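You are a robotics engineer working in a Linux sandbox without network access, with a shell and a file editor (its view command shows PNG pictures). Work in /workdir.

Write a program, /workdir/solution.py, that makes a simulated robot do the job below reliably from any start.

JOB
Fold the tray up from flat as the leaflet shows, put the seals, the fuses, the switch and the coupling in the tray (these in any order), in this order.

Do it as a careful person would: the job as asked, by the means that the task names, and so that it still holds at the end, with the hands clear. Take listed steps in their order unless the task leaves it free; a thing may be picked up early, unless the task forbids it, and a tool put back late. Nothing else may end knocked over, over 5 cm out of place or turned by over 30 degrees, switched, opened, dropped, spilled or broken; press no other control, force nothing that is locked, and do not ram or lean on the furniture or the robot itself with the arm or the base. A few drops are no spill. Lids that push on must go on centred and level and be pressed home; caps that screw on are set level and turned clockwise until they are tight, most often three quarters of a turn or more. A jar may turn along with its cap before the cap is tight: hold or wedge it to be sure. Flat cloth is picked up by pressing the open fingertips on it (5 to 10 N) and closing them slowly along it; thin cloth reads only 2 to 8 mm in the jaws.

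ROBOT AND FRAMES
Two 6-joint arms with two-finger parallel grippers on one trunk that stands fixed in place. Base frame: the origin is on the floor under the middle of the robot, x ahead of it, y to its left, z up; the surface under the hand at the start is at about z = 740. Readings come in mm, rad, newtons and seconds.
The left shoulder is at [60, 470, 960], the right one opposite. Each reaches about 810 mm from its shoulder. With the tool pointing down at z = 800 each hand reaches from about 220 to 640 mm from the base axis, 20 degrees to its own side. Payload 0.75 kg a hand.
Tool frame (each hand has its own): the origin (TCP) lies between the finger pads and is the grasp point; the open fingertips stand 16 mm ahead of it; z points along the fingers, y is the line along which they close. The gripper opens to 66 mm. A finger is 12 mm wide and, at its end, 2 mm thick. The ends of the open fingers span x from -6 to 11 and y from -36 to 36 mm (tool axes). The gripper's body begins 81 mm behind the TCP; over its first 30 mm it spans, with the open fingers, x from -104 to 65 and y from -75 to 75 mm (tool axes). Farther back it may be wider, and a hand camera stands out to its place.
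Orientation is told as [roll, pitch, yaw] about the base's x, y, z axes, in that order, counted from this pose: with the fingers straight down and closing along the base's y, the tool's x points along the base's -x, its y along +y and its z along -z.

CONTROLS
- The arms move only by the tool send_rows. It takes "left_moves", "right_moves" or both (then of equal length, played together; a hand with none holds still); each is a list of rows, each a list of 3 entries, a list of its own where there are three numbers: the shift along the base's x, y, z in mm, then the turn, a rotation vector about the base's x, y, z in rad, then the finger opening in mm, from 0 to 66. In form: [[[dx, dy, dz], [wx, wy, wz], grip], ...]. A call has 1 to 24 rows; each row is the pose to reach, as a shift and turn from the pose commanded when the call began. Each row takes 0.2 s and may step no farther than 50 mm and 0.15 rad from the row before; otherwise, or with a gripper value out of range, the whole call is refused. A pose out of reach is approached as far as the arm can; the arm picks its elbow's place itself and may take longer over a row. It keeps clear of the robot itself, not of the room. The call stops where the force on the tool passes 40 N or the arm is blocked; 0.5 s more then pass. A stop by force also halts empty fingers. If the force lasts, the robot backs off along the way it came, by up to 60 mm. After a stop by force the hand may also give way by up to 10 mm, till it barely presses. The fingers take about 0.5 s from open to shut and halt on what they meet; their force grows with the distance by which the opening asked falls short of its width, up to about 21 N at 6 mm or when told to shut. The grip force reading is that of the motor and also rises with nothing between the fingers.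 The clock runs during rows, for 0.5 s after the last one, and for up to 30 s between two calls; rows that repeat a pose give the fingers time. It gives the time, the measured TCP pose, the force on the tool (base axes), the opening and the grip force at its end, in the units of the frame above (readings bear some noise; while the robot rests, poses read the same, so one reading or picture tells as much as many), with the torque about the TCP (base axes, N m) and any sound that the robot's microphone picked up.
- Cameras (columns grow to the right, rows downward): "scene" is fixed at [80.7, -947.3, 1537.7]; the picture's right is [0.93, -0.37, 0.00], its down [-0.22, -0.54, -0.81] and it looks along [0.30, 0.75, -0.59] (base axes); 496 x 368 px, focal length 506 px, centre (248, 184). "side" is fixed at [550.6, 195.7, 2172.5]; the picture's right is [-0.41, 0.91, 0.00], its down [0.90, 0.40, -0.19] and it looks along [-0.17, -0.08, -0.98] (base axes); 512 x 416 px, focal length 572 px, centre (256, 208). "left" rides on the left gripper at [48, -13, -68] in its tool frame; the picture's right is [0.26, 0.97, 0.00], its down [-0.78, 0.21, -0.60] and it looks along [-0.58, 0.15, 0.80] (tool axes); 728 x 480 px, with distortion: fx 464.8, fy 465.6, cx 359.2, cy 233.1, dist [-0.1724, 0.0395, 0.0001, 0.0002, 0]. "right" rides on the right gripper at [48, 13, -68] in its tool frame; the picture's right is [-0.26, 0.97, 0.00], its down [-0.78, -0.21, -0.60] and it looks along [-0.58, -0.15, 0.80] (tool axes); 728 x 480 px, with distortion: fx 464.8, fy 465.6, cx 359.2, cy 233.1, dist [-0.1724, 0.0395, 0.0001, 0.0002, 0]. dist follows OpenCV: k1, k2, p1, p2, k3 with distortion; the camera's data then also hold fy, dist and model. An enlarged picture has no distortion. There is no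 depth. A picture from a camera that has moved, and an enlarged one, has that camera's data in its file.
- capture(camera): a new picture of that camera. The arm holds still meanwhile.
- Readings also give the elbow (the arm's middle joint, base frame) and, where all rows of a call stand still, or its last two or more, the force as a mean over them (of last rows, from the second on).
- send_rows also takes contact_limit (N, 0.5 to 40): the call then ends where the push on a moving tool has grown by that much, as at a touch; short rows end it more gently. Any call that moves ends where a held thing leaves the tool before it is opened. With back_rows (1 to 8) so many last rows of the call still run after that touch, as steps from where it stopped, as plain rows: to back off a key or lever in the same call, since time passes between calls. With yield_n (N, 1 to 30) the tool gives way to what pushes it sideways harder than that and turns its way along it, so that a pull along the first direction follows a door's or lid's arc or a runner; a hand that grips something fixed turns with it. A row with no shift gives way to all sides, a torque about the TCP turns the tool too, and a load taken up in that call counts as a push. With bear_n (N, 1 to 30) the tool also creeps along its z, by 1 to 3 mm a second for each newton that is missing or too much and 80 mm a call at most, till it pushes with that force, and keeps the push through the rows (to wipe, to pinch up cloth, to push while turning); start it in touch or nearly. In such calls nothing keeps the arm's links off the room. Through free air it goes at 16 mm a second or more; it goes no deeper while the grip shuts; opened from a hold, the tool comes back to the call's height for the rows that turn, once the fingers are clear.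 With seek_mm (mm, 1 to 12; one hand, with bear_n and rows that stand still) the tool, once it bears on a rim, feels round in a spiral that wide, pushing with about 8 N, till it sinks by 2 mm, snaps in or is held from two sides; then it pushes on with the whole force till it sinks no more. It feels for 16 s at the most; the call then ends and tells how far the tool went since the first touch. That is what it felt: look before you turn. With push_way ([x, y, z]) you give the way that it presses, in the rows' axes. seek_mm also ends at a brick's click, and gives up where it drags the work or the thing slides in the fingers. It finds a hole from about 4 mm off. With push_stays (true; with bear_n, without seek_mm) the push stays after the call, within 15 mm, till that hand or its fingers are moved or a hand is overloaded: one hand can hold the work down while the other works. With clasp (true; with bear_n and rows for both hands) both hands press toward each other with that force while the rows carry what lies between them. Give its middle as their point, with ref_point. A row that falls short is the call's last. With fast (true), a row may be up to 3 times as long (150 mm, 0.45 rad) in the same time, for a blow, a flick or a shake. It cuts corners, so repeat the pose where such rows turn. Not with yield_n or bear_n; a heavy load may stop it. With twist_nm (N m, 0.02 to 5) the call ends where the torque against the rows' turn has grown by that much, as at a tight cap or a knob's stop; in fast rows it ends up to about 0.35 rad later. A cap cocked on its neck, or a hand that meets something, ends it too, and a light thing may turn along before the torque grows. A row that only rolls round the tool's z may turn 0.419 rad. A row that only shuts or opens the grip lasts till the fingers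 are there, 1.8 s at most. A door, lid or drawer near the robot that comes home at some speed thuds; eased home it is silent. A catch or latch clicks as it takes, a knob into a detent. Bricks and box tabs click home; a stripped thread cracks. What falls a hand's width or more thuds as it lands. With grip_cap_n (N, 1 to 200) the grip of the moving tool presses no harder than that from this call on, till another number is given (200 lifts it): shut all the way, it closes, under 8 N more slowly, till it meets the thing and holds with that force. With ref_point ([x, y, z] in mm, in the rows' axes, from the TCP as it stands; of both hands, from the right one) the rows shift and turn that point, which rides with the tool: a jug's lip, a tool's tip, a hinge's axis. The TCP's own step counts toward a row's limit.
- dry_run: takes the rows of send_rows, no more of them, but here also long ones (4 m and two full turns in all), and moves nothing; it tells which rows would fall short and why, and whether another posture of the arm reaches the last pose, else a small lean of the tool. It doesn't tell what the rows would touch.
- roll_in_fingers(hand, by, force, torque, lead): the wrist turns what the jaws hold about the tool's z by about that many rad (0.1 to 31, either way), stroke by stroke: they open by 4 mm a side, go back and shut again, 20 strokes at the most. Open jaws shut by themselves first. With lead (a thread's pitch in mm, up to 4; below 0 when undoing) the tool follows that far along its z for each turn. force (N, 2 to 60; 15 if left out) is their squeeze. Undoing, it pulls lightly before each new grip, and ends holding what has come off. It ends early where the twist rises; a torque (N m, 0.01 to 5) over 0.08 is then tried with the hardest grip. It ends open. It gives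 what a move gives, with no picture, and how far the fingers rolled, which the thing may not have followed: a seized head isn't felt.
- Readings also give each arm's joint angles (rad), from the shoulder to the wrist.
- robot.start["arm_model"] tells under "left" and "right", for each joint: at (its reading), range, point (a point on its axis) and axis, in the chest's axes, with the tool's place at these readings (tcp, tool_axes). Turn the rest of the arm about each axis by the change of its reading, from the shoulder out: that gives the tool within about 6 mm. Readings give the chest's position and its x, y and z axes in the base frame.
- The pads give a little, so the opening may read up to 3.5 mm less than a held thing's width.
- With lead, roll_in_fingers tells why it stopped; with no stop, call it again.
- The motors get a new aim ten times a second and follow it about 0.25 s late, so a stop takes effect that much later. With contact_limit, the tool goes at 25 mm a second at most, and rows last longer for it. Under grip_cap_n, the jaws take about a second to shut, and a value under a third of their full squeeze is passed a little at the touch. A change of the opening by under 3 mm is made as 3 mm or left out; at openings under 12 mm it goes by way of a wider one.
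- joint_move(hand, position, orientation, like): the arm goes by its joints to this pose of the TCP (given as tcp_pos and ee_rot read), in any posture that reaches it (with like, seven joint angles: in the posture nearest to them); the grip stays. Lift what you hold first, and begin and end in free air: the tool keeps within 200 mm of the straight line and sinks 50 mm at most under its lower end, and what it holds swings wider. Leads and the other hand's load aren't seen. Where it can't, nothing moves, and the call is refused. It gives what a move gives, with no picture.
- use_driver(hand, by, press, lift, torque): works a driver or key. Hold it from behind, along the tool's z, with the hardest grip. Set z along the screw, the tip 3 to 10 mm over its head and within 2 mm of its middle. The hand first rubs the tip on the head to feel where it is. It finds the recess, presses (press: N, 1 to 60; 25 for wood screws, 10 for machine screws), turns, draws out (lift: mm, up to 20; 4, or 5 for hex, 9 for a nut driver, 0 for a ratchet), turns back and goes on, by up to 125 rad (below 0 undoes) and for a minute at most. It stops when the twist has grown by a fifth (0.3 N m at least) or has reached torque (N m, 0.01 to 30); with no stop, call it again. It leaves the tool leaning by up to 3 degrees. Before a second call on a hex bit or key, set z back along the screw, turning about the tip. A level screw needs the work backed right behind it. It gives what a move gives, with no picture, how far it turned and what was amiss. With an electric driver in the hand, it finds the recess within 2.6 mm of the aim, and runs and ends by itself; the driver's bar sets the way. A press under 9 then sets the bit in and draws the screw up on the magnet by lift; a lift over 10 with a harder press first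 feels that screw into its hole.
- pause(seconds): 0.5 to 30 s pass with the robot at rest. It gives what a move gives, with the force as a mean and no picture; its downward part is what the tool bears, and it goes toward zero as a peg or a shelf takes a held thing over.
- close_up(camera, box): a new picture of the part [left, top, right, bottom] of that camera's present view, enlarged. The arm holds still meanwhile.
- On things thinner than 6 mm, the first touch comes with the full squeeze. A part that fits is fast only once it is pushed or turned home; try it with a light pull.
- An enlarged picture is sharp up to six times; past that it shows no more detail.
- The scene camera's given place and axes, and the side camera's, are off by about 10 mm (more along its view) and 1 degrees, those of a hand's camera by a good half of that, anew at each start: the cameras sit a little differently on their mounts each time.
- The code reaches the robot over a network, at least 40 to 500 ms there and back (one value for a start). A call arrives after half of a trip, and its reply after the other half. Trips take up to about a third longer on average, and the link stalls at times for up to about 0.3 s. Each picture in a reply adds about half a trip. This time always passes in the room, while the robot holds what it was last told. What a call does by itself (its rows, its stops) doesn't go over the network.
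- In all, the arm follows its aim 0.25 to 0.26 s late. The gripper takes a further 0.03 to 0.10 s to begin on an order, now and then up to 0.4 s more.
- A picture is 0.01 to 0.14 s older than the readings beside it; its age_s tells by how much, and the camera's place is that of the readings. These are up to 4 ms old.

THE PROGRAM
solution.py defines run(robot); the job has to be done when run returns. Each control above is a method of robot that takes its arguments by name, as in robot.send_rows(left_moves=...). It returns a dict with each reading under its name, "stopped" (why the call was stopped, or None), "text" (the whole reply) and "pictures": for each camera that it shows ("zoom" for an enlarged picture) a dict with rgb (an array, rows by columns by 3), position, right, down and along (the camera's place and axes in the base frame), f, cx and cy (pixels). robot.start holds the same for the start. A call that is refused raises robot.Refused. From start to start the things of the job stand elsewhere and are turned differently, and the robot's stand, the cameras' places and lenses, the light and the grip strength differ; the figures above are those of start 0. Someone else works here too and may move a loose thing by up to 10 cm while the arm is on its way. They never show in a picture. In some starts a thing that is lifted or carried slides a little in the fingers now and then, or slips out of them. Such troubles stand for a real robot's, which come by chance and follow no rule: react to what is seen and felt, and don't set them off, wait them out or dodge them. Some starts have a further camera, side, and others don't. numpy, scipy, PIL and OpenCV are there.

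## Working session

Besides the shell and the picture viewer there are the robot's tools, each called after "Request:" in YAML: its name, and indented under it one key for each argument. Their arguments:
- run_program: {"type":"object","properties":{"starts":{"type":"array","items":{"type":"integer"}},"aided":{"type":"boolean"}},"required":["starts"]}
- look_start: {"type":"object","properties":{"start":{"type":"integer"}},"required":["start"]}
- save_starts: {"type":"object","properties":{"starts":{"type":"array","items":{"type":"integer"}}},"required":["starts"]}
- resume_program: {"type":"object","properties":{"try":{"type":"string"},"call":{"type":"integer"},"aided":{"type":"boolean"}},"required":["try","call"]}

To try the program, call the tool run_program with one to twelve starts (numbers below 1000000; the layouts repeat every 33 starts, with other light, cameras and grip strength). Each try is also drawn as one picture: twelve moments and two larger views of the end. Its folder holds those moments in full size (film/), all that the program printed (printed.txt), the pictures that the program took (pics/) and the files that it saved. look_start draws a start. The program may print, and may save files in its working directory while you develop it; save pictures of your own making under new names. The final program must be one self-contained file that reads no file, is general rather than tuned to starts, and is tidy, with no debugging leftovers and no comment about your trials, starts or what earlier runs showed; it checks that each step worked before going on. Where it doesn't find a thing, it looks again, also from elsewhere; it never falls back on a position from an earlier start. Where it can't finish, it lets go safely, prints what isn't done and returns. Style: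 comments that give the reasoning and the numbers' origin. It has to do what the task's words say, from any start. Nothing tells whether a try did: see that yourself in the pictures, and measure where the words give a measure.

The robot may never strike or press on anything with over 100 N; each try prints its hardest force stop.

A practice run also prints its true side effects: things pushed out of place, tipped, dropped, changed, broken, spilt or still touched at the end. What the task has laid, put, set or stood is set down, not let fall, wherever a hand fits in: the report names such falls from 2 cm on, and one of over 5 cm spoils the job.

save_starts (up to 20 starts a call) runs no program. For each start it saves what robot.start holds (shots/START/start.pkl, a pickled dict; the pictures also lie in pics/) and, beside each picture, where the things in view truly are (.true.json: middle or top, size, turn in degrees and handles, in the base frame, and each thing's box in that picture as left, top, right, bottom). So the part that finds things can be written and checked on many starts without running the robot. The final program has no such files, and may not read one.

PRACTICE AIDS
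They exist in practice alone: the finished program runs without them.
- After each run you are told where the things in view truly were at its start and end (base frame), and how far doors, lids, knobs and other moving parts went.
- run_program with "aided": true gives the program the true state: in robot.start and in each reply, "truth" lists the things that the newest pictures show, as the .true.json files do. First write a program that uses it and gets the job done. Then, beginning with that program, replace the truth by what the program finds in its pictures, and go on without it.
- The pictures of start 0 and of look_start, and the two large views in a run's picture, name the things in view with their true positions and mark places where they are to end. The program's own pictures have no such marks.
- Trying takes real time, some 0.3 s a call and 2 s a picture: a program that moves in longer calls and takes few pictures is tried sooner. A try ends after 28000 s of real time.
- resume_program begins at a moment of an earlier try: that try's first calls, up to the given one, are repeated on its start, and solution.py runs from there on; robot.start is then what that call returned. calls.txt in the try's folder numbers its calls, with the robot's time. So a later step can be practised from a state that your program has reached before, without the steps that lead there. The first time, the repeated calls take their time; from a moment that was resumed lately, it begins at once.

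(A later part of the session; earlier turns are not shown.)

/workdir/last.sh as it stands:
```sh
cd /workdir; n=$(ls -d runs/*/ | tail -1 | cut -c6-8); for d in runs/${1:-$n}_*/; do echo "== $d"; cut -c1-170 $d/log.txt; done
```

Request:
run_program:
  starts: [35,36,47,57,59,37]
  aided: true

```text
start 35: the program ran to its end; ended at 979 s after 432 calls; force stops 0; side effects: none; picture: runs/065_start35/film.png
truly, at the start (base frame, mm): tray middle [399.0, 35.0, 741.0], turned 50.0 degrees; seals middle [372.0, 425.0, 751.0], turned 167.0 degrees; tray inside top [396.0, 38.0, 743.0], turned 50.0 degrees; fuses middle [481.0, -227.0, 750.0], turned 60.0 degrees; switch middle [497.0, 349.0, 752.0], turned 36.0 degrees; coupling middle [665.0, -106.0, 755.0], turned 163.0 degrees; tray left outer wall middle [312.0, -69.0, 741.0], turned to 0.0 degrees (shut 90.0, open 0.0); tray left wall top middle [293.0, -92.0, 741.0], turned to 0.0 degrees (shut 90.0, open 0.0); tray left front ear middle [383.0, -127.0, 741.0], turned to 0.0 degrees (shut 90.0, open 0.0); tray left inner wall middle [275.0, -114.0, 741.0], turned to 0.0 degrees (shut 90.0, open 0.0); tray left back ear middle [242.0, -10.0, 741.0], turned to 0.0 degrees (shut 90.0, open 0.0); tray front wall middle [470.0, -24.0, 741.0], turned to 0.0 degrees (shut 90.0, open 0.0); tray back wall middle [327.0, 94.0, 741.0], turned to 0.0 degrees (shut 90.0, open 0.0); tray right back ear middle [414.0, 197.0, 741.0], turned to 0.0 degrees (shut 90.0, open 0.0); tray right outer wall middle [485.0, 139.0, 741.0], turned to 0.0 degrees (shut 90.0, open 0.0); tray right front ear middle [555.0, 80.0, 741.0], turned to 0.0 degrees (shut 90.0, open 0.0)
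truly, at the end (base frame, mm): tray middle [396.0, -20.0, 741.0], turned 94.0 degrees; seals middle [372.0, 425.0, 751.0], turned 167.0 degrees; tray inside top [392.0, -21.0, 743.0], turned 94.0 degrees; fuses middle [528.0, -363.0, 750.0], turned 0.0 degrees; switch middle [497.0, 349.0, 752.0], turned 36.0 degrees; coupling middle [665.0, -106.0, 755.0], turned 163.0 degrees; tray right wall top middle [385.0, 123.0, 785.0], turned to 3.8 degrees (shut 90.0, open 0.0); tray right inner wall middle [385.0, 121.0, 814.0], turned to 44.0 degrees (shut 90.0, open 0.0); tray right outer wall middle [386.0, 105.0, 762.0], turned to 50.6 degrees (shut 90.0, open 0.0); tray right front ear middle [430.0, 93.0, 772.0], turned to 79.1 degrees (shut 90.0, open 0.0); tray right back ear middle [344.0, 86.0, 773.0], turned to 80.7 degrees (shut 90.0, open 0.0); tray front wall middle [467.0, -15.0, 768.0], turned to 78.8 degrees (shut 90.0, open 0.0); tray back wall middle [323.0, -26.0, 767.0], turned to 76.6 degrees (shut 90.0, open 0.0); tray left front ear middle [447.0, -127.0, 772.0], turned to 78.9 degrees (shut 90.0, open 0.0); tray left back ear middle [360.0, -133.0, 773.0], turned to 80.2 degrees (shut 90.0, open 0.0); tray left outer wall middle [406.0, -155.0, 742.0], turned to 0.0 degrees (shut 90.0, open 0.0)
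truly, parts that move: tray left outer wall turns from 90 (shut) to 0 (open) degrees: 0 at the start, -0.1 to 2.7 on the way, 0 at the end; tray left wall top turns from 90 (shut) to 0 (open) degrees: 0 at the start, 0 to 1.1 on the way, 1.1 at the end; tray left front ear turns from 90 (shut) to 0 (open) degrees: 0 at the start, -33 to 150.8 on the way, 78.9 at the end; tray left inner wall turns from 90 (shut) to 0 (open) degrees: 0 at the start, 0 to 1.2 on the way, 1.1 at the end; tray left back ear turns from 90 (shut) to 0 (open) degrees: 0 at the start, -34.6 to 151.9 on the way, 80.2 at the end; tray front wall turns from 90 (shut) to 0 (open) degrees: 0 at the start, 0 to 148.4 on the way, 78.8 at the end; tray back wall turns from 90 (shut) to 0 (open) degrees: 0 at the start, -0.4 to 149.2 on the way, 76.6 at the end; tray right back ear turns from 90 (shut) to 0 (open) degrees: 0 at the start, -34.7 to 150.9 on the way, 80.7 at the end

start 36: the program ran to its end; ended at 1217 s after 512 calls; force stops 0; side effects: none; picture: runs/065_start36/film.png
truly, at the start (base frame, mm): tray middle [451.0, -90.0, 741.0], turned -106.0 degrees; seals middle [513.0, 277.0, 751.0], turned 57.0 degrees; tray inside top [455.0, -91.0, 743.0], turned -106.0 degrees; fuses middle [546.0, -434.0, 750.0], turned -100.0 degrees; switch middle [628.0, 232.0, 752.0], turned 50.0 degrees; coupling middle [542.0, -265.0, 755.0], turned 1.0 degrees; tray left front ear middle [401.0, 65.0, 741.0], turned to 0.0 degrees (shut 90.0, open 0.0); tray front wall middle [362.0, -63.0, 741.0], turned to 0.0 degrees (shut 90.0, open 0.0); tray left outer wall middle [489.0, 40.0, 741.0], turned to 0.0 degrees (shut 90.0, open 0.0); tray left wall top middle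 [497.0, 69.0, 741.0], turned to 0.0 degrees (shut 90.0, open 0.0); tray left inner wall middle [506.0, 97.0, 741.0], turned to 0.0 degrees (shut 90.0, open 0.0); tray right front ear middle [325.0, -193.0, 741.0], turned to 0.0 degrees (shut 90.0, open 0.0); tray right outer wall middle [413.0, -219.0, 741.0], turned to 0.0 degrees (shut 90.0, open 0.0); tray right wall top middle [404.0, -248.0, 741.0], turned to 0.0 degrees (shut 90.0, open 0.0); tray right inner wall middle [396.0, -276.0, 741.0], turned to 0.0 degrees (shut 90.0, open 0.0); tray left back ear middle [577.0, 14.0, 741.0], turned to 0.0 degrees (shut 90.0, open 0.0)
truly, at the end (base frame, mm): tray middle [391.0, 43.0, 741.0], turned -102.0 degrees; seals middle [448.0, 347.0, 751.0], turned 0.0 degrees; tray inside top [395.0, 42.0, 743.0], turned -102.0 degrees; fuses middle [546.0, -434.0, 750.0], turned -100.0 degrees; switch middle [628.0, 232.0, 752.0], turned 50.0 degrees; coupling middle [467.0, -404.0, 755.0], turned 1.0 degrees; tray left inner wall middle [418.0, 169.0, 808.0], turned to 73.9 degrees (shut 90.0, open 0.0); tray left wall top middle [421.0, 184.0, 785.0], turned to 4.2 degrees (shut 90.0, open 0.0); tray left front ear middle [372.0, 158.0, 772.0], turned to 82.3 degrees (shut 90.0, open 0.0); tray left outer wall middle [417.0, 165.0, 762.0], turned to 50.8 degrees (shut 90.0, open 0.0); tray right inner wall middle [351.0, -147.0, 744.0], turned to 1.1 degrees (shut 90.0, open 0.0); tray right wall top middle [357.0, -118.0, 742.0], turned to 1.2 degrees (shut 90.0, open 0.0); tray left back ear middle [455.0, 141.0, 771.0], turned to 80.8 degrees (shut 90.0, open 0.0); tray right outer wall middle [364.0, -89.0, 742.0], turned to 0.8 degrees (shut 90.0, open 0.0);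 tray right back ear middle [409.0, -74.0, 771.0], turned to 78.0 degrees (shut 90.0, open 0.0); tray right front ear middle [327.0, -56.0, 772.0], turned to 79.8 degrees (shut 90.0, open 0.0)
truly, parts that move: tray left front ear turns from 90 (shut) to 0 (open) degrees: 0 at the start, -38.9 to 153.4 on the way, 82.3 at the end; tray front wall turns from 90 (shut) to 0 (open) degrees: 0 at the start, -2.9 to 150.2 on the way, 78.9 at the end; tray left outer wall turns from 90 (shut) to 0 (open) degrees: 0 at the start, 0 to 92.5 on the way, 50.8 at the end; tray left wall top turns from 90 (shut) to 0 (open) degrees: 0 at the start, -1.2 to 61.9 on the way, 4.2 at the end; tray left inner wall turns from 90 (shut) to 0 (open) degrees: 0 at the start, -1.4 to 126.4 on the way, 73.9 at the end; tray right front ear turns from 90 (shut) to 0 (open) degrees: 0 at the start, -38.9 to 151.3 on the way, 79.8 at the end; tray right outer wall turns from 90 (shut) to 0 (open) degrees: 0 at the start, -1.9 to 2.1 on the way, 0.8 at the end; tray right wall top turns from 90 (shut) to 0 (open) degrees: 0 at the start, 0 to 1.8 on the way, 1.2 at the end

start 47: the program ran to its end; ended at 1795 s after 839 calls; force stops 1, the hardest at 40 N; side effects: none; picture: runs/065_start47/film.png
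truly, at the start (base frame, mm): tray middle [451.0, -55.0, 741.0], turned -81.0 degrees; seals middle [632.0, 309.0, 751.0], turned -65.0 degrees; tray inside top [455.0, -55.0, 743.0], turned -81.0 degrees; fuses middle [623.0, -269.0, 750.0], turned -17.0 degrees; switch middle [621.0, 100.0, 752.0], turned -117.0 degrees; coupling middle [452.0, -416.0, 755.0], turned -56.0 degrees; tray right front ear middle [382.0, -203.0, 741.0], turned to 0.0 degrees (shut 90.0, open 0.0); tray left front ear middle [339.0, 63.0, 741.0], turned to 0.0 degrees (shut 90.0, open 0.0); tray right wall top middle [477.0, -218.0, 741.0], turned to 0.0 degrees (shut 90.0, open 0.0); tray left inner wall middle [420.0, 136.0, 741.0], turned to 0.0 degrees (shut 90.0, open 0.0); tray right outer wall middle [472.0, -189.0, 741.0], turned to 0.0 degrees (shut 90.0, open 0.0); tray left wall top middle [425.0, 107.0, 741.0], turned to 0.0 degrees (shut 90.0, open 0.0); tray right inner wall middle [482.0, -247.0, 741.0], turned to 0.0 degrees (shut 90.0, open 0.0); tray left outer wall middle [429.0, 78.0, 741.0], turned to 0.0 degrees (shut 90.0, open 0.0); tray front wall middle [359.0, -70.0, 741.0], turned to 0.0 degrees (shut 90.0, open 0.0); tray left back ear middle [520.0, 92.0, 741.0], turned to 0.0 degrees (shut 90.0, open 0.0)
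truly, at the end (base frame, mm): tray middle [394.0, -6.0, 741.0], turned -90.0 degrees; seals middle [392.0, 41.0, 754.0], turned 179.0 degrees; tray inside top [398.0, -6.0, 743.0], turned -90.0 degrees; fuses middle [420.0, -64.0, 753.0], turned -1.0 degrees; switch middle [690.0, 73.0, 752.0], turned -94.0 degrees; coupling middle [364.0, -61.0, 758.0], turned -56.0 degrees; tray right wall top middle [393.0, -111.0, 795.0], turned to 88.0 degrees (shut 90.0, open 0.0); tray left wall top middle [394.0, 99.0, 794.0], turned to 92.8 degrees (shut 90.0, open 0.0); tray right front ear middle [356.0, -111.0, 767.0], turned to 89.6 degrees (shut 90.0, open 0.0); tray left front ear middle [357.0, 100.0, 767.0], turned to 89.6 degrees (shut 90.0, open 0.0); tray left outer wall middle [394.0, 103.0, 768.0], turned to 89.5 degrees (shut 90.0, open 0.0); tray right outer wall middle [393.0, -114.0, 768.0], turned to 89.5 degrees (shut 90.0, open 0.0); tray right inner wall middle [393.0, -107.0, 769.0], turned to 91.2 degrees (shut 90.0, open 0.0); tray left inner wall middle [394.0, 96.0, 768.0], turned to 86.4 degrees (shut 90.0, open 0.0); tray left back ear middle [432.0, 99.0, 767.0], turned to 89.6 degrees (shut 90.0, open 0.0); tray right back ear middle [430.0, -111.0, 767.0], turned to 89.6 degrees (shut 90.0, open 0.0)
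truly, parts that move: tray right front ear turns from 90 (shut) to 0 (open) degrees: 0 at the start, -39.3 to 151.7 on the way, 89.6 at the end; tray left front ear turns from 90 (shut) to 0 (open) degrees: 0 at the start, -39.3 to 153.6 on the way, 89.6 at the end; tray right wall top turns from 90 (shut) to 0 (open) degrees: 0 at the start, -0.8 to 88 on the way, 88 at the end; tray left inner wall turns from 90 (shut) to 0 (open) degrees: 0 at the start, -0.9 to 109.7 on the way, 86.4 at the end; tray right outer wall turns from 90 (shut) to 0 (open) degrees: 0 at the start, -3.7 to 90.5 on the way, 89.5 at the end; tray left wall top turns from 90 (shut) to 0 (open) degrees: 0 at the start, -0.7 to 92.9 on the way, 92.8 at the end; tray right inner wall turns from 90 (shut) to 0 (open) degrees: 0 at the start, -0.9 to 109.1 on the way, 91.2 at the end; tray left outer wall turns from 90 (shut) to 0 (open) degrees: 0 at the start, 0 to 90.8 on the way, 89.5 at the end

start 57: the program ran to its end; ended at 1280 s after 581 calls; force stops 1, the hardest at 40 N; side effects: none; picture: runs/065_start57/film.png
truly, at the start (base frame, mm): tray middle [411.0, -25.0, 741.0], turned -108.0 degrees; seals middle [365.0, 331.0, 751.0], turned -52.0 degrees; tray inside top [415.0, -26.0, 743.0], turned -108.0 degrees; fuses middle [623.0, -128.0, 750.0], turned -28.0 degrees; switch middle [616.0, 248.0, 752.0], turned 161.0 degrees; coupling middle [429.0, -273.0, 755.0], turned 67.0 degrees; tray right front ear middle [283.0, -125.0, 741.0], turned to 0.0 degrees (shut 90.0, open 0.0); tray right outer wall middle [370.0, -154.0, 741.0], turned to 0.0 degrees (shut 90.0, open 0.0); tray right wall top middle [361.0, -182.0, 741.0], turned to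 0.0 degrees (shut 90.0, open 0.0); tray right inner wall middle [352.0, -210.0, 741.0], turned to 0.0 degrees (shut 90.0, open 0.0); tray right back ear middle [457.0, -181.0, 741.0], turned to 0.0 degrees (shut 90.0, open 0.0); tray front wall middle [322.0, 3.0, 741.0], turned to 0.0 degrees (shut 90.0, open 0.0); tray left front ear middle [364.0, 131.0, 741.0], turned to 0.0 degrees (shut 90.0, open 0.0); tray back wall middle [500.0, -53.0, 741.0], turned to 0.0 degrees (shut 90.0, open 0.0); tray left outer wall middle [452.0, 103.0, 741.0], turned to 0.0 degrees (shut 90.0, open 0.0); tray left wall top middle [461.0, 132.0, 741.0], turned to 0.0 degrees (shut 90.0, open 0.0)
truly, at the end (base frame, mm): tray middle [378.0, 37.0, 741.0], turned -95.0 degrees; tray inside top [382.0, 37.0, 743.0], turned -95.0 degrees; fuses middle [623.0, -128.0, 750.0], turned -28.0 degrees; switch middle [616.0, 248.0, 752.0], turned 161.0 degrees; coupling middle [513.0, -270.0, 755.0], turned 67.0 degrees; tray left inner wall middle [390.0, 167.0, 809.0], turned to 72.2 degrees (shut 90.0, open 0.0); tray left wall top middle [391.0, 181.0, 785.0], turned to 3.4 degrees (shut 90.0, open 0.0); tray left front ear middle [346.0, 150.0, 771.0], turned to 80.6 degrees (shut 90.0, open 0.0); tray left outer wall middle [390.0, 162.0, 762.0], turned to 50.7 degrees (shut 90.0, open 0.0); tray right inner wall middle [360.0, -156.0, 744.0], turned to 0.9 degrees (shut 90.0, open 0.0); tray left back ear middle [430.0, 143.0, 771.0], turned to 80.2 degrees (shut 90.0, open 0.0); tray right wall top middle [362.0, -127.0, 742.0], turned to 1.0 degrees (shut 90.0, open 0.0); tray right outer wall middle [365.0, -97.0, 742.0], turned to 0.9 degrees (shut 90.0, open 0.0); tray right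 front ear middle [326.0, -69.0, 771.0], turned to 79.7 degrees (shut 90.0, open 0.0); tray right back ear middle [409.0, -77.0, 771.0], turned to 77.6 degrees (shut 90.0, open 0.0); tray front wall middle [307.0, 44.0, 768.0], turned to 80.4 degrees (shut 90.0, open 0.0)
truly, parts that move: tray right front ear turns from 90 (shut) to 0 (open) degrees: 0 at the start, -52 to 151.8 on the way, 79.7 at the end; tray right outer wall turns from 90 (shut) to 0 (open) degrees: 0 at the start, 0 to 2.9 on the way, 0.9 at the end; tray right wall top turns from 90 (shut) to 0 (open) degrees: 0 at the start, 0 to 1.2 on the way, 1 at the end; tray right inner wall turns from 90 (shut) to 0 (open) degrees: 0 at the start, 0 to 1.3 on the way, 0.9 at the end; tray right back ear turns from 90 (shut) to 0 (open) degrees: 0 at the start, -67.9 to 149.2 on the way, 77.6 at the end; tray front wall turns from 90 (shut) to 0 (open) degrees: 0 at the start, -0.4 to 153.7 on the way, 80.4 at the end; tray left front ear turns from 90 (shut) to 0 (open) degrees: 0 at the start, -52 to 152.2 on the way, 80.6 at the end; tray back wall turns from 90 (shut) to 0 (open) degrees: 0 at the start, 0 to 157.8 on the way, 81.3 at the end

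start 59: the program ran to its end; ended at 1333 s after 573 calls; force stops 0; side effects: none; picture: runs/065_start59/film.png
truly, at the start (base frame, mm): tray middle [431.0, 26.0, 741.0], turned -96.0 degrees; seals middle [423.0, 348.0, 751.0], turned -168.0 degrees; tray inside top [435.0, 26.0, 743.0], turned -96.0 degrees; fuses middle [231.0, -322.0, 750.0], turned 67.0 degrees; switch middle [309.0, 247.0, 752.0], turned -72.0 degrees; coupling middle [499.0, -200.0, 755.0], turned -30.0 degrees; tray right front ear middle [327.0, -99.0, 741.0], turned to 0.0 degrees (shut 90.0, open 0.0); tray right wall top middle [415.0, -138.0, 741.0], turned to 0.0 degrees (shut 90.0, open 0.0); tray right inner wall middle [412.0, -167.0, 741.0], turned to 0.0 degrees (shut 90.0, open 0.0); tray right outer wall middle [418.0, -108.0, 741.0], turned to 0.0 degrees (shut 90.0, open 0.0); tray left front ear middle [353.0, 169.0, 741.0], turned to 0.0 degrees (shut 90.0, open 0.0); tray front wall middle [338.0, 35.0, 741.0], turned to 0.0 degrees (shut 90.0, open 0.0); tray left outer wall middle [444.0, 161.0, 741.0], turned to 0.0 degrees (shut 90.0, open 0.0); tray left wall top middle [447.0, 190.0, 741.0], turned to 0.0 degrees (shut 90.0, open 0.0); tray left inner wall middle [450.0, 219.0, 741.0], turned to 0.0 degrees (shut 90.0, open 0.0); tray right back ear middle [509.0, -117.0, 741.0], turned to 0.0 degrees (shut 90.0, open 0.0)
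truly, at the end (base frame, mm): tray middle [401.0, -4.0, 741.0], turned -88.0 degrees; seals middle [403.0, 43.0, 754.0], turned -177.0 degrees; tray inside top [405.0, -4.0, 743.0], turned -88.0 degrees; fuses middle [427.0, -57.0, 753.0], turned 3.0 degrees; switch middle [386.0, -11.0, 755.0], turned -179.0 degrees; coupling middle [375.0, -61.0, 758.0], turned -29.0 degrees; tray left wall top middle [397.0, 101.0, 795.0], turned to 87.2 degrees (shut 90.0, open 0.0); tray right wall top middle [406.0, -109.0, 794.0], turned to 93.3 degrees (shut 90.0, open 0.0); tray right front ear middle [369.0, -111.0, 767.0], turned to 89.6 degrees (shut 90.0, open 0.0); tray left front ear middle [360.0, 99.0, 767.0], turned to 89.6 degrees (shut 90.0, open 0.0); tray left outer wall middle [397.0, 104.0, 768.0], turned to 89.5 degrees (shut 90.0, open 0.0); tray right outer wall middle [406.0, -113.0, 768.0], turned to 89.5 degrees (shut 90.0, open 0.0); tray left inner wall middle [397.0, 97.0, 769.0], turned to 92.0 degrees (shut 90.0, open 0.0); tray right inner wall middle [406.0, -105.0, 768.0], turned to 85.9 degrees (shut 90.0, open 0.0); tray left back ear middle [434.0, 102.0, 767.0], turned to 89.6 degrees (shut 90.0, open 0.0); tray right back ear middle [443.0, -108.0, 767.0], turned to 89.6 degrees (shut 90.0, open 0.0)
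truly, parts that move: tray right front ear turns from 90 (shut) to 0 (open) degrees: 0 at the start, -51 to 152.7 on the way, 89.6 at the end; tray right wall top turns from 90 (shut) to 0 (open) degrees: 0 at the start, 0 to 94.7 on the way, 93.3 at the end; tray right inner wall turns from 90 (shut) to 0 (open) degrees: 0 at the start, 0 to 107 on the way, 85.9 at the end; tray right outer wall turns from 90 (shut) to 0 (open) degrees: 0 at the start, 0 to 90.5 on the way, 89.5 at the end; tray left front ear turns from 90 (shut) to 0 (open) degrees: 0 at the start, -51 to 153.5 on the way, 89.6 at the end; tray front wall turns from 90 (shut) to 0 (open) degrees: 0 at the start, -1.3 to 153.4 on the way, 89.4 at the end; tray left outer wall turns from 90 (shut) to 0 (open) degrees: 0 at the start, -2.9 to 90.9 on the way, 89.5 at the end; tray left wall top turns from 90 (shut) to 0 (open) degrees: 0 at the start, -1.2 to 87.2 on the way, 87.2 at the end

start 37: the program ran to its end; ended at 1297 s after 598 calls; force stops 1, the hardest at 40 N; side effects: none; picture: runs/065_start37/film.png
truly, at the start (base frame, mm): tray middle [385.0, -5.0, 741.0], turned -56.0 degrees; seals middle [366.0, 302.0, 751.0], turned -14.0 degrees; tray inside top [389.0, -3.0, 743.0], turned -56.0 degrees; fuses middle [564.0, -266.0, 750.0], turned 93.0 degrees; switch middle [551.0, 65.0, 752.0], turned -91.0 degrees; coupling middle [360.0, -326.0, 755.0], turned -6.0 degrees; tray right front ear middle [384.0, -168.0, 741.0], turned to 0.0 degrees (shut 90.0, open 0.0); tray right outer wall middle [461.0, -117.0, 741.0], turned to 0.0 degrees (shut 90.0, open 0.0); tray right wall top middle [478.0, -142.0, 741.0], turned to 0.0 degrees (shut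 90.0, open 0.0); tray right inner wall middle [494.0, -166.0, 741.0], turned to 0.0 degrees (shut 90.0, open 0.0); tray left outer wall middle [310.0, 107.0, 741.0], turned to 0.0 degrees (shut 90.0, open 0.0); tray front wall middle [308.0, -57.0, 741.0], turned to 0.0 degrees (shut 90.0, open 0.0); tray left wall top middle [293.0, 132.0, 741.0], turned to 0.0 degrees (shut 90.0, open 0.0); tray left back ear middle [386.0, 158.0, 741.0], turned to 0.0 degrees (shut 90.0, open 0.0); tray left inner wall middle [277.0, 156.0, 741.0], turned to 0.0 degrees (shut 90.0, open 0.0); tray left front ear middle [234.0, 55.0, 741.0], turned to 0.0 degrees (shut 90.0, open 0.0)
truly, at the end (base frame, mm): tray middle [391.0, 57.0, 741.0], turned -95.0 degrees; seals middle [286.0, 374.0, 751.0], turned 0.0 degrees; tray inside top [395.0, 57.0, 743.0], turned -95.0 degrees; fuses middle [564.0, -266.0, 750.0], turned 93.0 degrees; switch middle [551.0, 65.0, 752.0], turned -91.0 degrees; coupling middle [286.0, -316.0, 755.0], turned -8.0 degrees; tray left inner wall middle [402.0, 184.0, 808.0], turned to 77.3 degrees (shut 90.0, open 0.0); tray left wall top middle [404.0, 200.0, 786.0], turned to 2.9 degrees (shut 90.0, open 0.0); tray left front ear middle [359.0, 170.0, 771.0], turned to 80.8 degrees (shut 90.0, open 0.0); tray left outer wall middle [402.0, 181.0, 762.0], turned to 51.5 degrees (shut 90.0, open 0.0); tray left back ear middle [442.0, 163.0, 771.0], turned to 80.5 degrees (shut 90.0, open 0.0); tray right inner wall middle [375.0, -137.0, 744.0], turned to 1.1 degrees (shut 90.0, open 0.0); tray right wall top middle [377.0, -107.0, 742.0], turned to 1.1 degrees (shut 90.0, open 0.0); tray front wall middle [321.0, 63.0, 768.0], turned to 81.4 degrees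 (shut 90.0, open 0.0); tray right outer wall middle [380.0, -78.0, 742.0], turned to 0.7 degrees (shut 90.0, open 0.0); tray right front ear middle [340.0, -50.0, 771.0], turned to 79.2 degrees (shut 90.0, open 0.0)
truly, parts that move: tray right front ear turns from 90 (shut) to 0 (open) degrees: 0 at the start, -70.6 to 152.5 on the way, 79.2 at the end; tray right outer wall turns from 90 (shut) to 0 (open) degrees: 0 at the start, -2.9 to 2.6 on the way, 0.7 at the end; tray right wall top turns from 90 (shut) to 0 (open) degrees: 0 at the start, 0 to 2.5 on the way, 1.1 at the end; tray right inner wall turns from 90 (shut) to 0 (open) degrees: 0 at the start, 0 to 1.3 on the way, 1.1 at the end; tray left outer wall turns from 90 (shut) to 0 (open) degrees: 0 at the start, 0 to 91.3 on the way, 51.5 at the end; tray front wall turns from 90 (shut) to 0 (open) degrees: 0 at the start, -0.3 to 159 on the way, 81.4 at the end; tray left wall top turns from 90 (shut) to 0 (open) degrees: 0 at the start, -1.1 to 71 on the way, 2.9 at the end; tray left back ear turns from 90 (shut) to 0 (open) degrees: 0 at the start, -50.4 to 151.5 on the way, 80.5 at the end
```

```bash
cd /workdir; sh last.sh 065
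```

```text
== runs/065_start35/
   overview 0
cal 10 worst 0.26 2.0 err 2.4
  gauge [-5.2 -0.3  0. ]
blank 393.8 34.7 -39.5  leaflet [654. 145.] 13 spots 286 place 394
39 move fuses [ 478. -224.  740.] -> [ 525. -360.  740.]
57 lift an ear l 20
    394 33 -39 e-+=12 | 0.98 err 1.1 0.7 -0.7 e+- true 13 e-+ true 0
72 slide the tray within reach l 20
    touch -0.1, at -0.5
    along 0.87 stayed 0.88
    391 2 -0  | 0.98 err 0.3 1.2 -0.5 e+- true 13 e-+ true 1
92 lift a long wall l 8
    touch -0.5, at -0.0
    along 0.50 stayed 0.89
    395 3 1 w+=19 | 0.98 err 0.1 1.1 -0.2 w+ true -0 e+- true 15 w- true 19 e-+ true 1
119 stand a long wall up l 4
    395 3 1 w+=84 e++=-15 e+-=-15 | 0.96 err 0.4 0.2 -0.2 w+ true 0 e++ true 0 e+- true 15 w- true 84 e-+ true -15 e-- true -15
144 lift a long wall l 1
    399 4 1 w-=21 | 0.97 err 0.6 0.7 -0.2 w+ true 21 e++ true 0 e+- true 15 w- true 84 e-+ true -15 e-- true -15
168 stand a long wall up l 5
    400 4 1 w-=79 e-+=-19 e--=-18 | 0.97 
189 turn an ear in l 9
    400 4 1 e++=82 | 0.96 err 0.6 1.0 -0.7 e++ true -18 e-- true 79
216 turn an ear in l 1
    400 4 1 e-+=81 | 0.96 err 0.0 0.6 -0.8 e++ true -18 e+- true 81 e-+ true -15 e-- true 79
246 turn an ear in r 2
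    400 4 1 e+-=80 | 0.97 err -0.2 0.2 -0.7 e++ true -18 e-- true 79
275 turn an ear in r -5
    400 4 1 e--=83 | 0.97 
302 lift an end wall r -6
   !! STOP call 314 send_rows stopped in row 21 (right hand): the held thing left the tool; the commanded pose is now the measured one
PRINT While trying to lift an end wall: stopped in row 21 (right hand): the held thing left the tool; the commanded pose is now the measured one
    391 10 2 o+=6 | 0.97 
324 lift an end wall r -10
    385 11 2 o+=14 | 0.97 err 0.7 1.2 0.2 o+ true 0 o- true 14
346 roll an end wall over the ears l 8
    387 17 1 o+=49 t+=19 i+=87 | 0.95 err 0.1 0.6 0.1 o+ true 0 t+ true 0 i+ true 0 o- true 51 t- true 32 i- true 72
375 roll an end wall over the ears l 8
    387 16 1 i+=53 | 0.95 err 0.1 0.0 0.1 o+ true 1 t+ true 1 i+ true 1 o- true 51 i- true 71
393 roll an end wall over the ears l 6
    391 16 0 t+=15 i+=59 | 0.96 err 0.5 0.1 -0.2 o+ true 1 t+ true 1 i+ true 1 o- true 50 i- true 71
411 roll an end wall over the ears l -2
   !! STOP call 418 send_rows stopped in row 6 (left hand): the held thing left the tool; the commanded pose is now the measured one
   !! call 428 left hand out of reach, approached as far as the arm can: row 1 (row 1: the arm would meet the other arm; short by 15.0 mm and 0.035 rad)
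PRINT While trying to roll an end wall over the ears: a move was cut short
   !! call 429 left hand out of reach, approached as far as the arm can: row 4 (row 4: the arm would meet the other arm; short by 11.0 mm and 0.0 rad)
   !! call 430 left hand out of reach, approached as far as the arm can: row 4 (row 4: the arm would meet the other arm; short by 10.0 mm and 0.0 rad)
   !! call 431 left hand out of reach, approached as far as the arm can: row 4 (row 4: the arm would meet the other arm; short by 11.0 mm and 0.0 rad)
FAILED joint_move was refused: it found no way there; nothing moved
undone ['fold the tray', 'put the switch in the tray', 'put the seals in the tray', 'put the fuses in the tray', 'put the coupling in the tray'] calls 432 t 978 real 1617
== runs/065_start36/
   overview 0
cal 10 worst 0.25 1.1 err 2.4
  gauge [-1.  -1.3 -0. ]
blank 450.0 -91.3 -16.8  leaflet [ 657. -105.] 13 spots 352 place 400
40 move coupling [ 540. -267.  740.] -> [ 465. -405.  740.]
57 lift an ear r 20
    451 -90 -17 e--=12 | 0.98 
75 slide the tray within reach r 20
    touch 0.1, at 0.3
    along 0.90 stayed 0.87
   force call 97 33 4
    395 -3 1  | 0.98 
108 lift a long wall r 8
    touch 0.1, at -0.5
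    along 0.40 stayed 0.91
    397 -2 0 w+=21 | 0.98 
138 stand a long wall up l 4
    397 -2 0 w+=86 e++=-29 e+-=-28 | 0.97 
163 lift a long wall l 1
    396 1 -1 w-=21 | 0.97 
190 stand a long wall up l 5
    398 2 -2 w-=81 e-+=-22 e--=-23 | 0.97 
211 turn an ear in l 10
    398 3 -2 e++=83 | 0.96 
239 turn an ear in l 0
    399 3 -2 e-+=83 | 0.97 
267 turn an ear in r 8
    397 3 -3 w+=81 e+-=80 | 0.97 
297 turn an ear in r -7
    397 3 -2 e--=80 | 0.98 
324 lift an end wall r -6
    389 6 -2 o+=12 w-=82 | 0.97 
350 roll an end wall over the ears l 8
    390 24 -3 o+=52 t+=11 i+=89 | 0.95 err -0.7 -0.9 0.3 t+ true 32 i+ true 71
379 roll an end wall over the ears l 8
    383 35 -5 t+=15 e--=84 | 0.96 err -1.1 -1.8 0.6 t+ true 31 i+ true 74
409 move seals [515. 272. 740.] -> [450. 345. 740.]
421 roll an end wall over the ears l 7
    387 37 -7 t+=21 i+=56 | 0.96 err -1.4 -0.9 0.4 t+ true 5 i+ true 74 e-- true 80
439 roll an end wall over the ears l -1
    389 40 -9 t+=15 i+=61 e--=80 | 0.96 err -0.6 -1.3 0.2 t+ true 4 i+ true 74
457 roll an end wall over the ears l 0
    391 40 -9 e++=90 | 0.96 err -1.5 -0.8 0.4 t+ true 4 i+ true 74 e++ true 81
475 roll an end wall over the ears l 6
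    392 41 -11  | 0.96 err -0.9 -0.9 0.8 t+ true 4 i+ true 74 e++ true 81
494 roll an end wall over the ears l 6
    391 41 -12 e++=78 e--=85 | 0.96 err -0.6 -1.5 0.4 t+ true 4 i+ true 74
FAILED found no way to roll an end wall over the ears
undone ['fold the tray', 'put the switch in the tray', 'put the seals in the tray', 'put the fuses in the tray', 'put the coupling in the tray'] calls 512 t 1217 real 197
== runs/065_start37/
   overview 0
cal 10 worst 0.26 1.6 err 1.6
  gauge [-1.6  0.6  0. ]
blank 383.4 -4.4 34.0  leaflet [635. 110.] 14 spots 412 place 383
40 move coupling [ 360. -327.  740.] -> [ 285. -315.  740.]
56 move seals [368. 299. 740.] -> [285. 375. 740.]
71 lift an ear r 20
   force call 80 5 34
    383 -2 34 e--=11 | 0.98 
88 slide the tray within reach r 20
    touch 0.1, at 0.5
    along 0.95 stayed 0.89
    381 -4 1  | 0.98 
119 lift a long wall r 10
    touch -0.1, at 0.3
    along 0.54 stayed 0.93
    386 -6 -2 w+=19 | 0.98 
149 stand a long wall up r 4
    386 -8 -2 w+=86 e++=-29 e+-=-27 | 0.97 
174 lift a long wall r 1
    388 -8 -2 w-=20 | 0.98 
200 stand a long wall up l 5
   !! STOP call 208 send_rows stopped in row 3 (right hand): the force on the tool passed its limit at 40 N (the readings are from after the stop); the commanded pose is 
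PRINT While trying to stand a long wall up: stopped in row 3 (right hand): the force on the tool passed its limit at 40 N (the readings are from after the stop); the comm
    419 -18 -9 w-=63 e--=7 | 0.98 
218 move switch [552.  73. 740.] -> [552.  73. 740.]
PRINT While trying to make room: neither hand gets at the switch
222 move switch [552.  73. 740.] -> [552.  73. 740.]
PRINT While trying to make room: neither hand gets at the switch
226 move switch [552.  73. 740.] -> [552.  73. 740.]
PRINT While trying to make room: neither hand gets at the switch
230 move switch [552.  73. 740.] -> [552.  73. 740.]
PRINT While trying to make room: neither hand gets at the switch
234 move switch [552.  73. 740.] -> [552.  73. 740.]
PRINT While trying to make room: neither hand gets at the switch
238 move switch [552.  73. 740.] -> [552.  73. 740.]
PRINT While trying to make room: neither hand gets at the switch
242 move switch [552.  73. 740.] -> [552.  73. 740.]
PRINT While trying to make room: neither hand gets at the switch
246 move switch [552.  73. 740.] -> [552.  73. 740.]
PRINT While trying to make room: neither hand gets at the switch
250 stand a long wall up l 2
    422 -19 -10 w-=86 e-+=-34 e--=-33 | 0.97 
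272 move switch [552.  73. 740.] -> [552.  73. 740.]
PRINT While trying to make room: neither hand gets at the switch
276 move switch [552.  73. 740.] -> [552.  73. 740.]
PRINT While trying to make room: neither hand gets at the switch
280 move switch [552.  73. 740.] -> [552.  73. 740.]
PRINT While trying to make room: neither hand gets at the switch
284 move switch [552.  73. 740.] -> [552.  73. 740.]
PRINT While trying to make room: neither hand gets at the switch
288 move switch [552.  73. 740.] -> [552.  73. 740.]
PRINT While trying to make room: neither hand gets at the switch
292 move switch [552.  73. 740.] -> [552.  73. 740.]
PRINT While trying to make room: neither hand gets at the switch
296 move switch [552.  73. 740.] -> [552.  73. 740.]
PRINT While trying to make room: neither hand gets at the switch
300 move switch [552.  73. 740.] -> [552.  73. 740.]
PRINT While trying to make room: neither hand gets at the switch
304 slide the tray within reach l 17
    384 -2 -1  | 0.97 
321 turn an ear in l 8
    384 -1 -1 e++=82 | 0.96 
349 turn an ear in l -3
    384 -1 -1 e-+=80 | 0.96 
379 turn an ear in r 8
    384 -1 -1 w+=80 e+-=79 | 0.97 
406 turn an ear in r -10
    384 -1 -1 e--=84 | 0.97 
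436 lift an end wall r -6
    381 -1 -1 o+=13 | 0.97 
461 roll an end wall over the ears l 8
    380 13 -1 o+=51 t+=19 i+=91 | 0.95 err -0.1 -1.1 -0.4 t+ true 38 i+ true 69
490 roll an end wall over the ears l 8
    383 24 -3 t+=4 | 0.95 err -0.6 -0.4 0.4 t+ true 17 i+ true 77
508 roll an end wall over the ears l 3
    385 31 -2 i+=75 | 0.95 
526 roll an end wall over the ears l -1
    388 31 -2 t+=20 i+=68 | 0.95 err -0.3 -1.0 -0.2 t+ true 11 i+ true 77
544 roll an end wall over the ears l -1
    382 59 -5 t+=11 | 0.96 err -0.1 -1.0 0.3 t+ true 3 i+ true 77
562 roll an end wall over the ears l -3
    386 58 -5 t+=21 i+=63 | 0.95 err -0.6 -1.0 0.3 t+ true 8 i+ true 77
580 roll an end wall over the ears l 4
    389 57 -5  | 0.95 err 0.1 -1.1 0.1 t+ true 3 i+ true 77
FAILED found no way to roll an end wall over the ears
undone ['fold the tray', 'put the switch in the tray', 'put the seals in the tray', 'put the fuses in the tray', 'put the coupling in the tray'] calls 598 t 1297 real 202
== runs/065_start47/
   overview 0
cal 10 worst 0.23 2.1 err 1.4
  gauge [0.2 4.8 0. ]
blank 451.2 -50.2 9.7  leaflet [ 699. -145.] -3 spots 274 place 400
39 lift an ear r 20
    452 -48 10 e--=11 | 0.98 
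56 slide the tray within reach r 20
    touch 0.7, at 0.4
    along 0.87 stayed 0.93
    401 -1 -1  | 0.98 
76 lift a long wall r 7
    touch 0.9, at -0.6
    along 0.57 stayed 0.91
    407 -1 -3 w+=18 | 0.98 
102 stand a long wall up r 4
    408 -2 -3 w+=84 e++=-13 e+-=-12 | 0.98 
127 lift a long wall r 1
    411 -1 -3 w-=21 | 0.98 
154 stand a long wall up l 5
   force call 161 29 34
    463 -10 -13 w-=53 | 0.98 
175 move switch [625. 115. 740.] -> [625. 115. 740.]
PRINT While trying to make room: neither hand gets at the switch
179 move switch [625. 115. 740.] -> [625. 115. 740.]
PRINT While trying to make room: neither hand gets at the switch
183 move switch [625. 115. 740.] -> [625. 115. 740.]
PRINT While trying to make room: neither hand gets at the switch
187 move switch [625. 115. 740.] -> [625. 115. 740.]
PRINT While trying to make room: neither hand gets at the switch
191 move switch [625. 115. 740.] -> [625. 115. 740.]
PRINT While trying to make room: neither hand gets at the switch
195 move switch [625. 115. 740.] -> [625. 115. 740.]
PRINT While trying to make room: neither hand gets at the switch
199 move switch [625. 115. 740.] -> [625. 115. 740.]
PRINT While trying to make room: neither hand gets at the switch
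203 move switch [625. 115. 740.] -> [625. 115. 740.]
PRINT While trying to make room: neither hand gets at the switch
207 stand a long wall up l 3
   force call 213 29 35
    511 -23 -17 e++=-4 | 0.98 
227 move switch [625. 115. 740.] -> [625. 115. 740.]
PRINT While trying to make room: neither hand gets at the switch
231 move switch [625. 115. 740.] -> [625. 115. 740.]
PRINT While trying to make room: neither hand gets at the switch
235 move switch [625. 115. 740.] -> [625. 115. 740.]
PRINT While trying to make room: neither hand gets at the switch
239 move switch [625. 115. 740.] -> [625. 115. 740.]
PRINT While trying to make room: neither hand gets at the switch
243 move switch [625. 115. 740.] -> [625. 115. 740.]
PRINT While trying to make room: neither hand gets at the switch
247 move switch [625. 115. 740.] -> [625. 115. 740.]
PRINT While trying to make room: neither hand gets at the switch
251 move switch [625. 115. 740.] -> [625. 115. 740.]
PRINT While trying to make room: neither hand gets at the switch
255 move switch [625. 115. 740.] -> [625. 115. 740.]
PRINT While trying to make room: neither hand gets at the switch
259 stand a long wall up l -0
   !! STOP call 266 send_rows stopped in row 4 (right hand): the force on the tool passed its limit at 40 N (the readings are from after the stop); the commanded pose is 
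PRINT While trying to stand a long wall up: stopped in row 4 (right hand): the force on the tool passed its limit at 40 N (the readings are from after the stop); the comm
    535 -38 -23 w-=63 e--=6 | 0.98 
276 move switch [625. 115. 740.] -> [625. 115. 740.]
PRINT While trying to make room: neither hand gets at the switch
280 move switch [625. 115. 740.] -> [625. 115. 740.]
PRINT While trying to make room: neither hand gets at the switch
284 move switch [625. 115. 740.] -> [625. 115. 740.]
PRINT While trying to make room: neither hand gets at the switch
288 move switch [625. 115. 740.] -> [625. 115. 740.]
PRINT While trying to make room: neither hand gets at the switch
292 move switch [625. 115. 740.] -> [625. 115. 740.]
PRINT While trying to make room: neither hand gets at the switch
296 move switch [625. 115. 740.] -> [625. 115. 740.]
PRINT While trying to make room: neither hand gets at the switch
300 move switch [625. 115. 740.] -> [625. 115. 740.]
PRINT While trying to make room: neither hand gets at the switch
304 move switch [625. 115. 740.] -> [625. 115. 740.]
PRINT While trying to make room: neither hand gets at the switch
308 slide the tray within reach r 12
    408 -1 -0  | 0.98 
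327 stand a long wall up l 5
    408 -1 -1 w-=79 e-+=-11 e--=-10 | 0.97 
346 stand a long wall up l 5
    409 1 -1 w-=85 e-+=-21 e--=-22 | 0.97 
366 turn an ear in l 3
    410 2 -0 e++=82 | 0.96 
396 turn an ear in l -2
    410 2 -0 e-+=83 | 0.96 
426 turn an ear in r 2
    409 2 0 e+-=80 | 0.96 
456 turn an ear in r -5
    408 3 0 e--=85 | 0.97 
483 lift an end wall r -8
    403 3 0 o+=14 | 0.97 
510 roll an end wall over the ears l 8
   !! call 525 heard: click, click
    400 5 -0 o+=89 t+=85 i+=94 e++=90 e-+=90 | 0.95 err -0.0 -0.5 0.2 t+ true 93 i+ true 86
539 lift an end wall l -9
    397 3 -1 o-=13 e--=76 | 0.94 err 0.3 -0.2 -0.3 t+ true 93 i+ true 86
566 roll an end wall over the ears r 6
   !! call 580 heard: click, click
    394 1 -0 e+-=90 o-=89 t-=85 i-=94 e--=90 | 0.93 err -0.3 0.2 -0.1 t+ true 93 i+ true 86
595 move switch [625. 115. 740.] -> [688.  96. 740.]
PRINT While trying to pack the switch: neither hand gets at the switch
    394 1 -0  | 0.93 err -0.2 0.2 -0.1 t+ true 93 i+ true 86
   overview False
   no hold at call 626 gap 65.3
619 move seals [629. 316. 740.] -> [629. 315. 740.]
    394 1 -0  | 0.93 err -0.2 0.3 -0.1 t+ true 93 i+ true 86
   overview False
646 move fuses [ 629. -261.  740.] -> [419. -53. 743.]
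    393 -1 0  | 0.85 err -0.1 -0.0 -0.4 t+ true 93 i+ true 86
668 move coupling [ 455. -411.  740.] -> [365. -55. 743.]
    393 -1 0  | 0.79 err -0.4 -0.0 -0.3 t+ true 93 i+ true 86
687 move switch [687.  95. 740.] -> [687.  95. 740.]
PRINT While trying to pack the switch: neither hand gets at the switch
    393 -1 0  | 0.80 err -0.5 -0.0 -0.4 t+ true 93 i+ true 86
   overview False
   pull l [685. 318. 740.] to [685. 363. 740.] z [ 0.5 -0.1 -0.9]
   pull l [690. 361. 740.] to [667. 400. 740.] z [ 0.5 -0.1 -0.9]
709 move seals [687. 317. 740.] -> [396.  44. 743.]
    393 -1 0  | 0.64 err -0.3 0.5 -0.4 t+ true 93 i+ true 86
751 move switch [688.  94. 740.] -> [688.  94. 740.]
PRINT While trying to pack the switch: neither hand gets at the switch
    393 -1 0  | 0.63 err -0.3 0.5 -0.4 t+ true 93 i+ true 86
   overview False
773 move switch [689.  93. 740.] -> [689.  93. 740.]
PRINT While trying to pack the switch: neither hand gets at the switch
    393 -1 0  | 0.63 err -0.4 0.8 -0.5 t+ true 93 i+ true 86
   overview False
795 move switch [688.  95. 740.] -> [688.  95. 740.]
PRINT While trying to pack the switch: neither hand gets at the switch
    393 -1 0  | 0.64 err -0.4 0.5 -0.4 t+ true 93 i+ true 86
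   overview False
817 move switch [688.  93. 740.] -> [688.  93. 740.]
PRINT While trying to pack the switch: neither hand gets at the switch
    393 -1 0  | 0.64 err -0.2 0.6 -0.4 t+ true 93 i+ true 86
   overview False
undone ['put the switch in the tray'] calls 839 t 1795 real 2608
== runs/065_start57/
   overview 0
cal 10 worst 0.23 0.9 err 2.3
  gauge [-0.8 -0.2 -0. ]
   overview True
blank 410.2 -25.2 -18.1  leaflet [694.  65.] 6 spots 298 place 388
54 move coupling [ 425. -272.  740.] -> [ 510. -270.  740.]
71 lift an ear l 20
    410 -26 -18 e-+=12 | 0.98 
87 slide the tray within reach l 20
    touch 0.8, at 0.0
    along 0.83 stayed 0.90
    388 1 0  | 0.98 
108 lift a long wall l 8
    touch 0.3, at 2.6
    along 0.58 stayed 0.97
    390 3 2 w+=20 | 0.98 
139 stand a long wall up l 4
    390 3 2 w+=88 e++=-31 e+-=-33 | 0.97 
164 lift a long wall l 1
    389 5 1 w-=20 | 0.97 
191 move seals [368. 329. 740.] -> [330. 435. 740.]
206 stand a long wall up l 1
    421 2 -8 w-=60 | 0.98 
227 stand a long wall up l 2
   !! STOP call 234 send_rows stopped in row 3 (right hand): the force on the tool passed its limit at 40 N (the readings are from after the stop); the commanded pose is 
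PRINT While trying to stand a long wall up: stopped in row 3 (right hand): the force on the tool passed its limit at 40 N (the readings are from after the stop); the comm
    449 -10 -16 w-=65 | 0.98 
244 stand a long wall up l 1
    450 -9 -16 w-=78 e-+=-13 e--=-12 | 0.97 
263 stand a long wall up l 5
    451 -9 -16 w-=85 e-+=-28 e--=-27 | 0.97 
283 slide the tray within reach l 17
    384 1 -0  | 0.97 
302 turn an ear in l 8
    383 1 0 w+=82 e++=80 | 0.96 
332 turn an ear in l -3
    382 0 0 w-=81 e-+=81 | 0.97 
360 turn an ear in r 8
    382 -1 -0 w+=75 e+-=78 | 0.97 
387 turn an ear in r -7
    382 -1 -0 e--=82 | 0.97 
417 lift an end wall r -5
    372 0 -0 o+=13 w-=86 | 0.98 
444 roll an end wall over the ears l 8
    373 15 -0 w+=83 o+=51 t+=9 i+=92 | 0.95 err -0.4 0.2 -0.0 t+ true 32 i+ true 71
473 roll an end wall over the ears l 8
    376 12 -1 t+=24 i+=52 | 0.95 err -0.1 0.1 0.1 t+ true 6 i+ true 72 e-- true 80
491 roll an end wall over the ears l 5
    379 8 -1 t+=18 i+=56 | 0.95 err 0.1 0.0 -0.1 t+ true 4 i+ true 72 e-- true 80
509 roll an end wall over the ears l 2
    380 5 -2  | 0.95 err 0.4 -0.4 -0.8 t+ true 3 i+ true 72
527 roll an end wall over the ears l 1
    385 2 -2  | 0.95 err 0.1 0.5 0.0 t+ true 3 i+ true 72
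545 roll an end wall over the ears l -1
    373 42 -5 t+=32 i+=49 e++=90 | 0.96 err 0.6 0.4 -0.3 t+ true 3 i+ true 72 e++ true 80
563 roll an end wall over the ears l -3
    377 37 -6 t+=17 i+=57 e++=79 | 0.95 err 0.0 0.3 -0.8 t+ true 3 i+ true 72
FAILED found no way to roll an end wall over the ears
undone ['fold the tray', 'put the switch in the tray', 'put the seals in the tray', 'put the fuses in the tray', 'put the coupling in the tray'] calls 581 t 1280 real 202
== runs/065_start59/
   overview 0
cal 10 worst 0.24 1.0 err 1.5
  gauge [-3.4  3.6  0. ]
blank 427.6 29.6 -5.4  leaflet [590. 100.] 14 spots 397 place 400
39 move switch [301. 264. 740.] -> [285. 375. 740.]
56 move coupling [ 499. -195.  740.] -> [ 525. -270.  740.]
69 lift an ear l 20
    429 28 -5 e-+=11 | 0.98 
84 slide the tray within reach l 20
    touch 0.8, at 0.4
    along 0.84 stayed 0.91
    401 -3 1  | 0.98 
104 lift a long wall l 8
    touch 0.4, at 0.3
    along 0.59 stayed 0.95
    404 -2 2 w+=19 | 0.98 
135 stand a long wall up l 3
    404 -1 2 w+=86 e++=-20 e+-=-19 | 0.98 
160 lift a long wall l 1
    406 -1 2 w-=20 | 0.98 
187 stand a long wall up l 5
    407 -0 2 w-=77 e-+=-8 e--=-10 | 0.97 
207 stand a long wall up l 5
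    408 1 2 w-=86 e-+=-28 e--=-28 | 0.97 
227 turn an ear in l 8
    407 2 2 e++=82 | 0.97 
254 turn an ear in l -3
    408 2 2 e-+=82 | 0.97 
284 turn an ear in r -0
    408 1 2 e+-=80 | 0.97 
311 turn an ear in r -9
    409 2 2 e--=84 | 0.97 
342 lift an end wall r -7
    406 1 2 o+=14 | 0.97 
364 roll an end wall over the ears l 5
   !! call 378 heard: click, click
    405 3 2 w+=88 o+=90 t+=85 i+=94 e++=90 e-+=90 | 0.95 
391 lift an end wall l -10
    403 1 2 o-=15 | 0.94 
418 roll an end wall over the ears r 6
   !! call 432 heard: click, click
    399 -0 2 e+-=90 o-=90 t-=85 i-=94 e--=90 | 0.94 err 0.6 0.5 -0.1 t- true 93 i- true 86
444 move switch [285. 375. 740.] -> [401.  -7. 743.]
    398 0 3  | 0.87 err 0.5 0.8 -0.0 t- true 93 i- true 86
467 move seals [420. 349. 740.] -> [399.  45. 743.]
    399 -0 3  | 0.74 err 0.7 0.6 -0.1 t- true 93 i- true 86
   pull r [ 230. -319.  740.] to [ 275. -319.  740.] z [-0.3 -0.3 -0.9]
   !! STOP call 507 send_rows stopped in row 7 (right hand): the held thing left the tool; the commanded pose is now the measured one
   no hold at call 507 gap 12.2
489 move fuses [ 230. -319.  740.] -> [ 275. -320.  740.]
PRINT While trying to pack the fuses: stopped in row 7 (right hand): the held thing left the tool; the commanded pose is now the measured one
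    399 -0 3  | 0.73 err 0.7 0.6 -0.0 t- true 93 i- true 86
   overview False
530 move coupling [ 525. -270.  740.] -> [372. -55. 743.]
    398 -0 3  | 0.70 err 0.4 0.6 -0.1 t- true 93 i- true 86
550 move fuses [ 277. -320.  740.] -> [426. -53. 743.]
    399 -0 3  | 0.60 err 0.8 0.7 -0.1 t- true 93 i- true 86
undone [] calls 573 t 1333 real 2032
```

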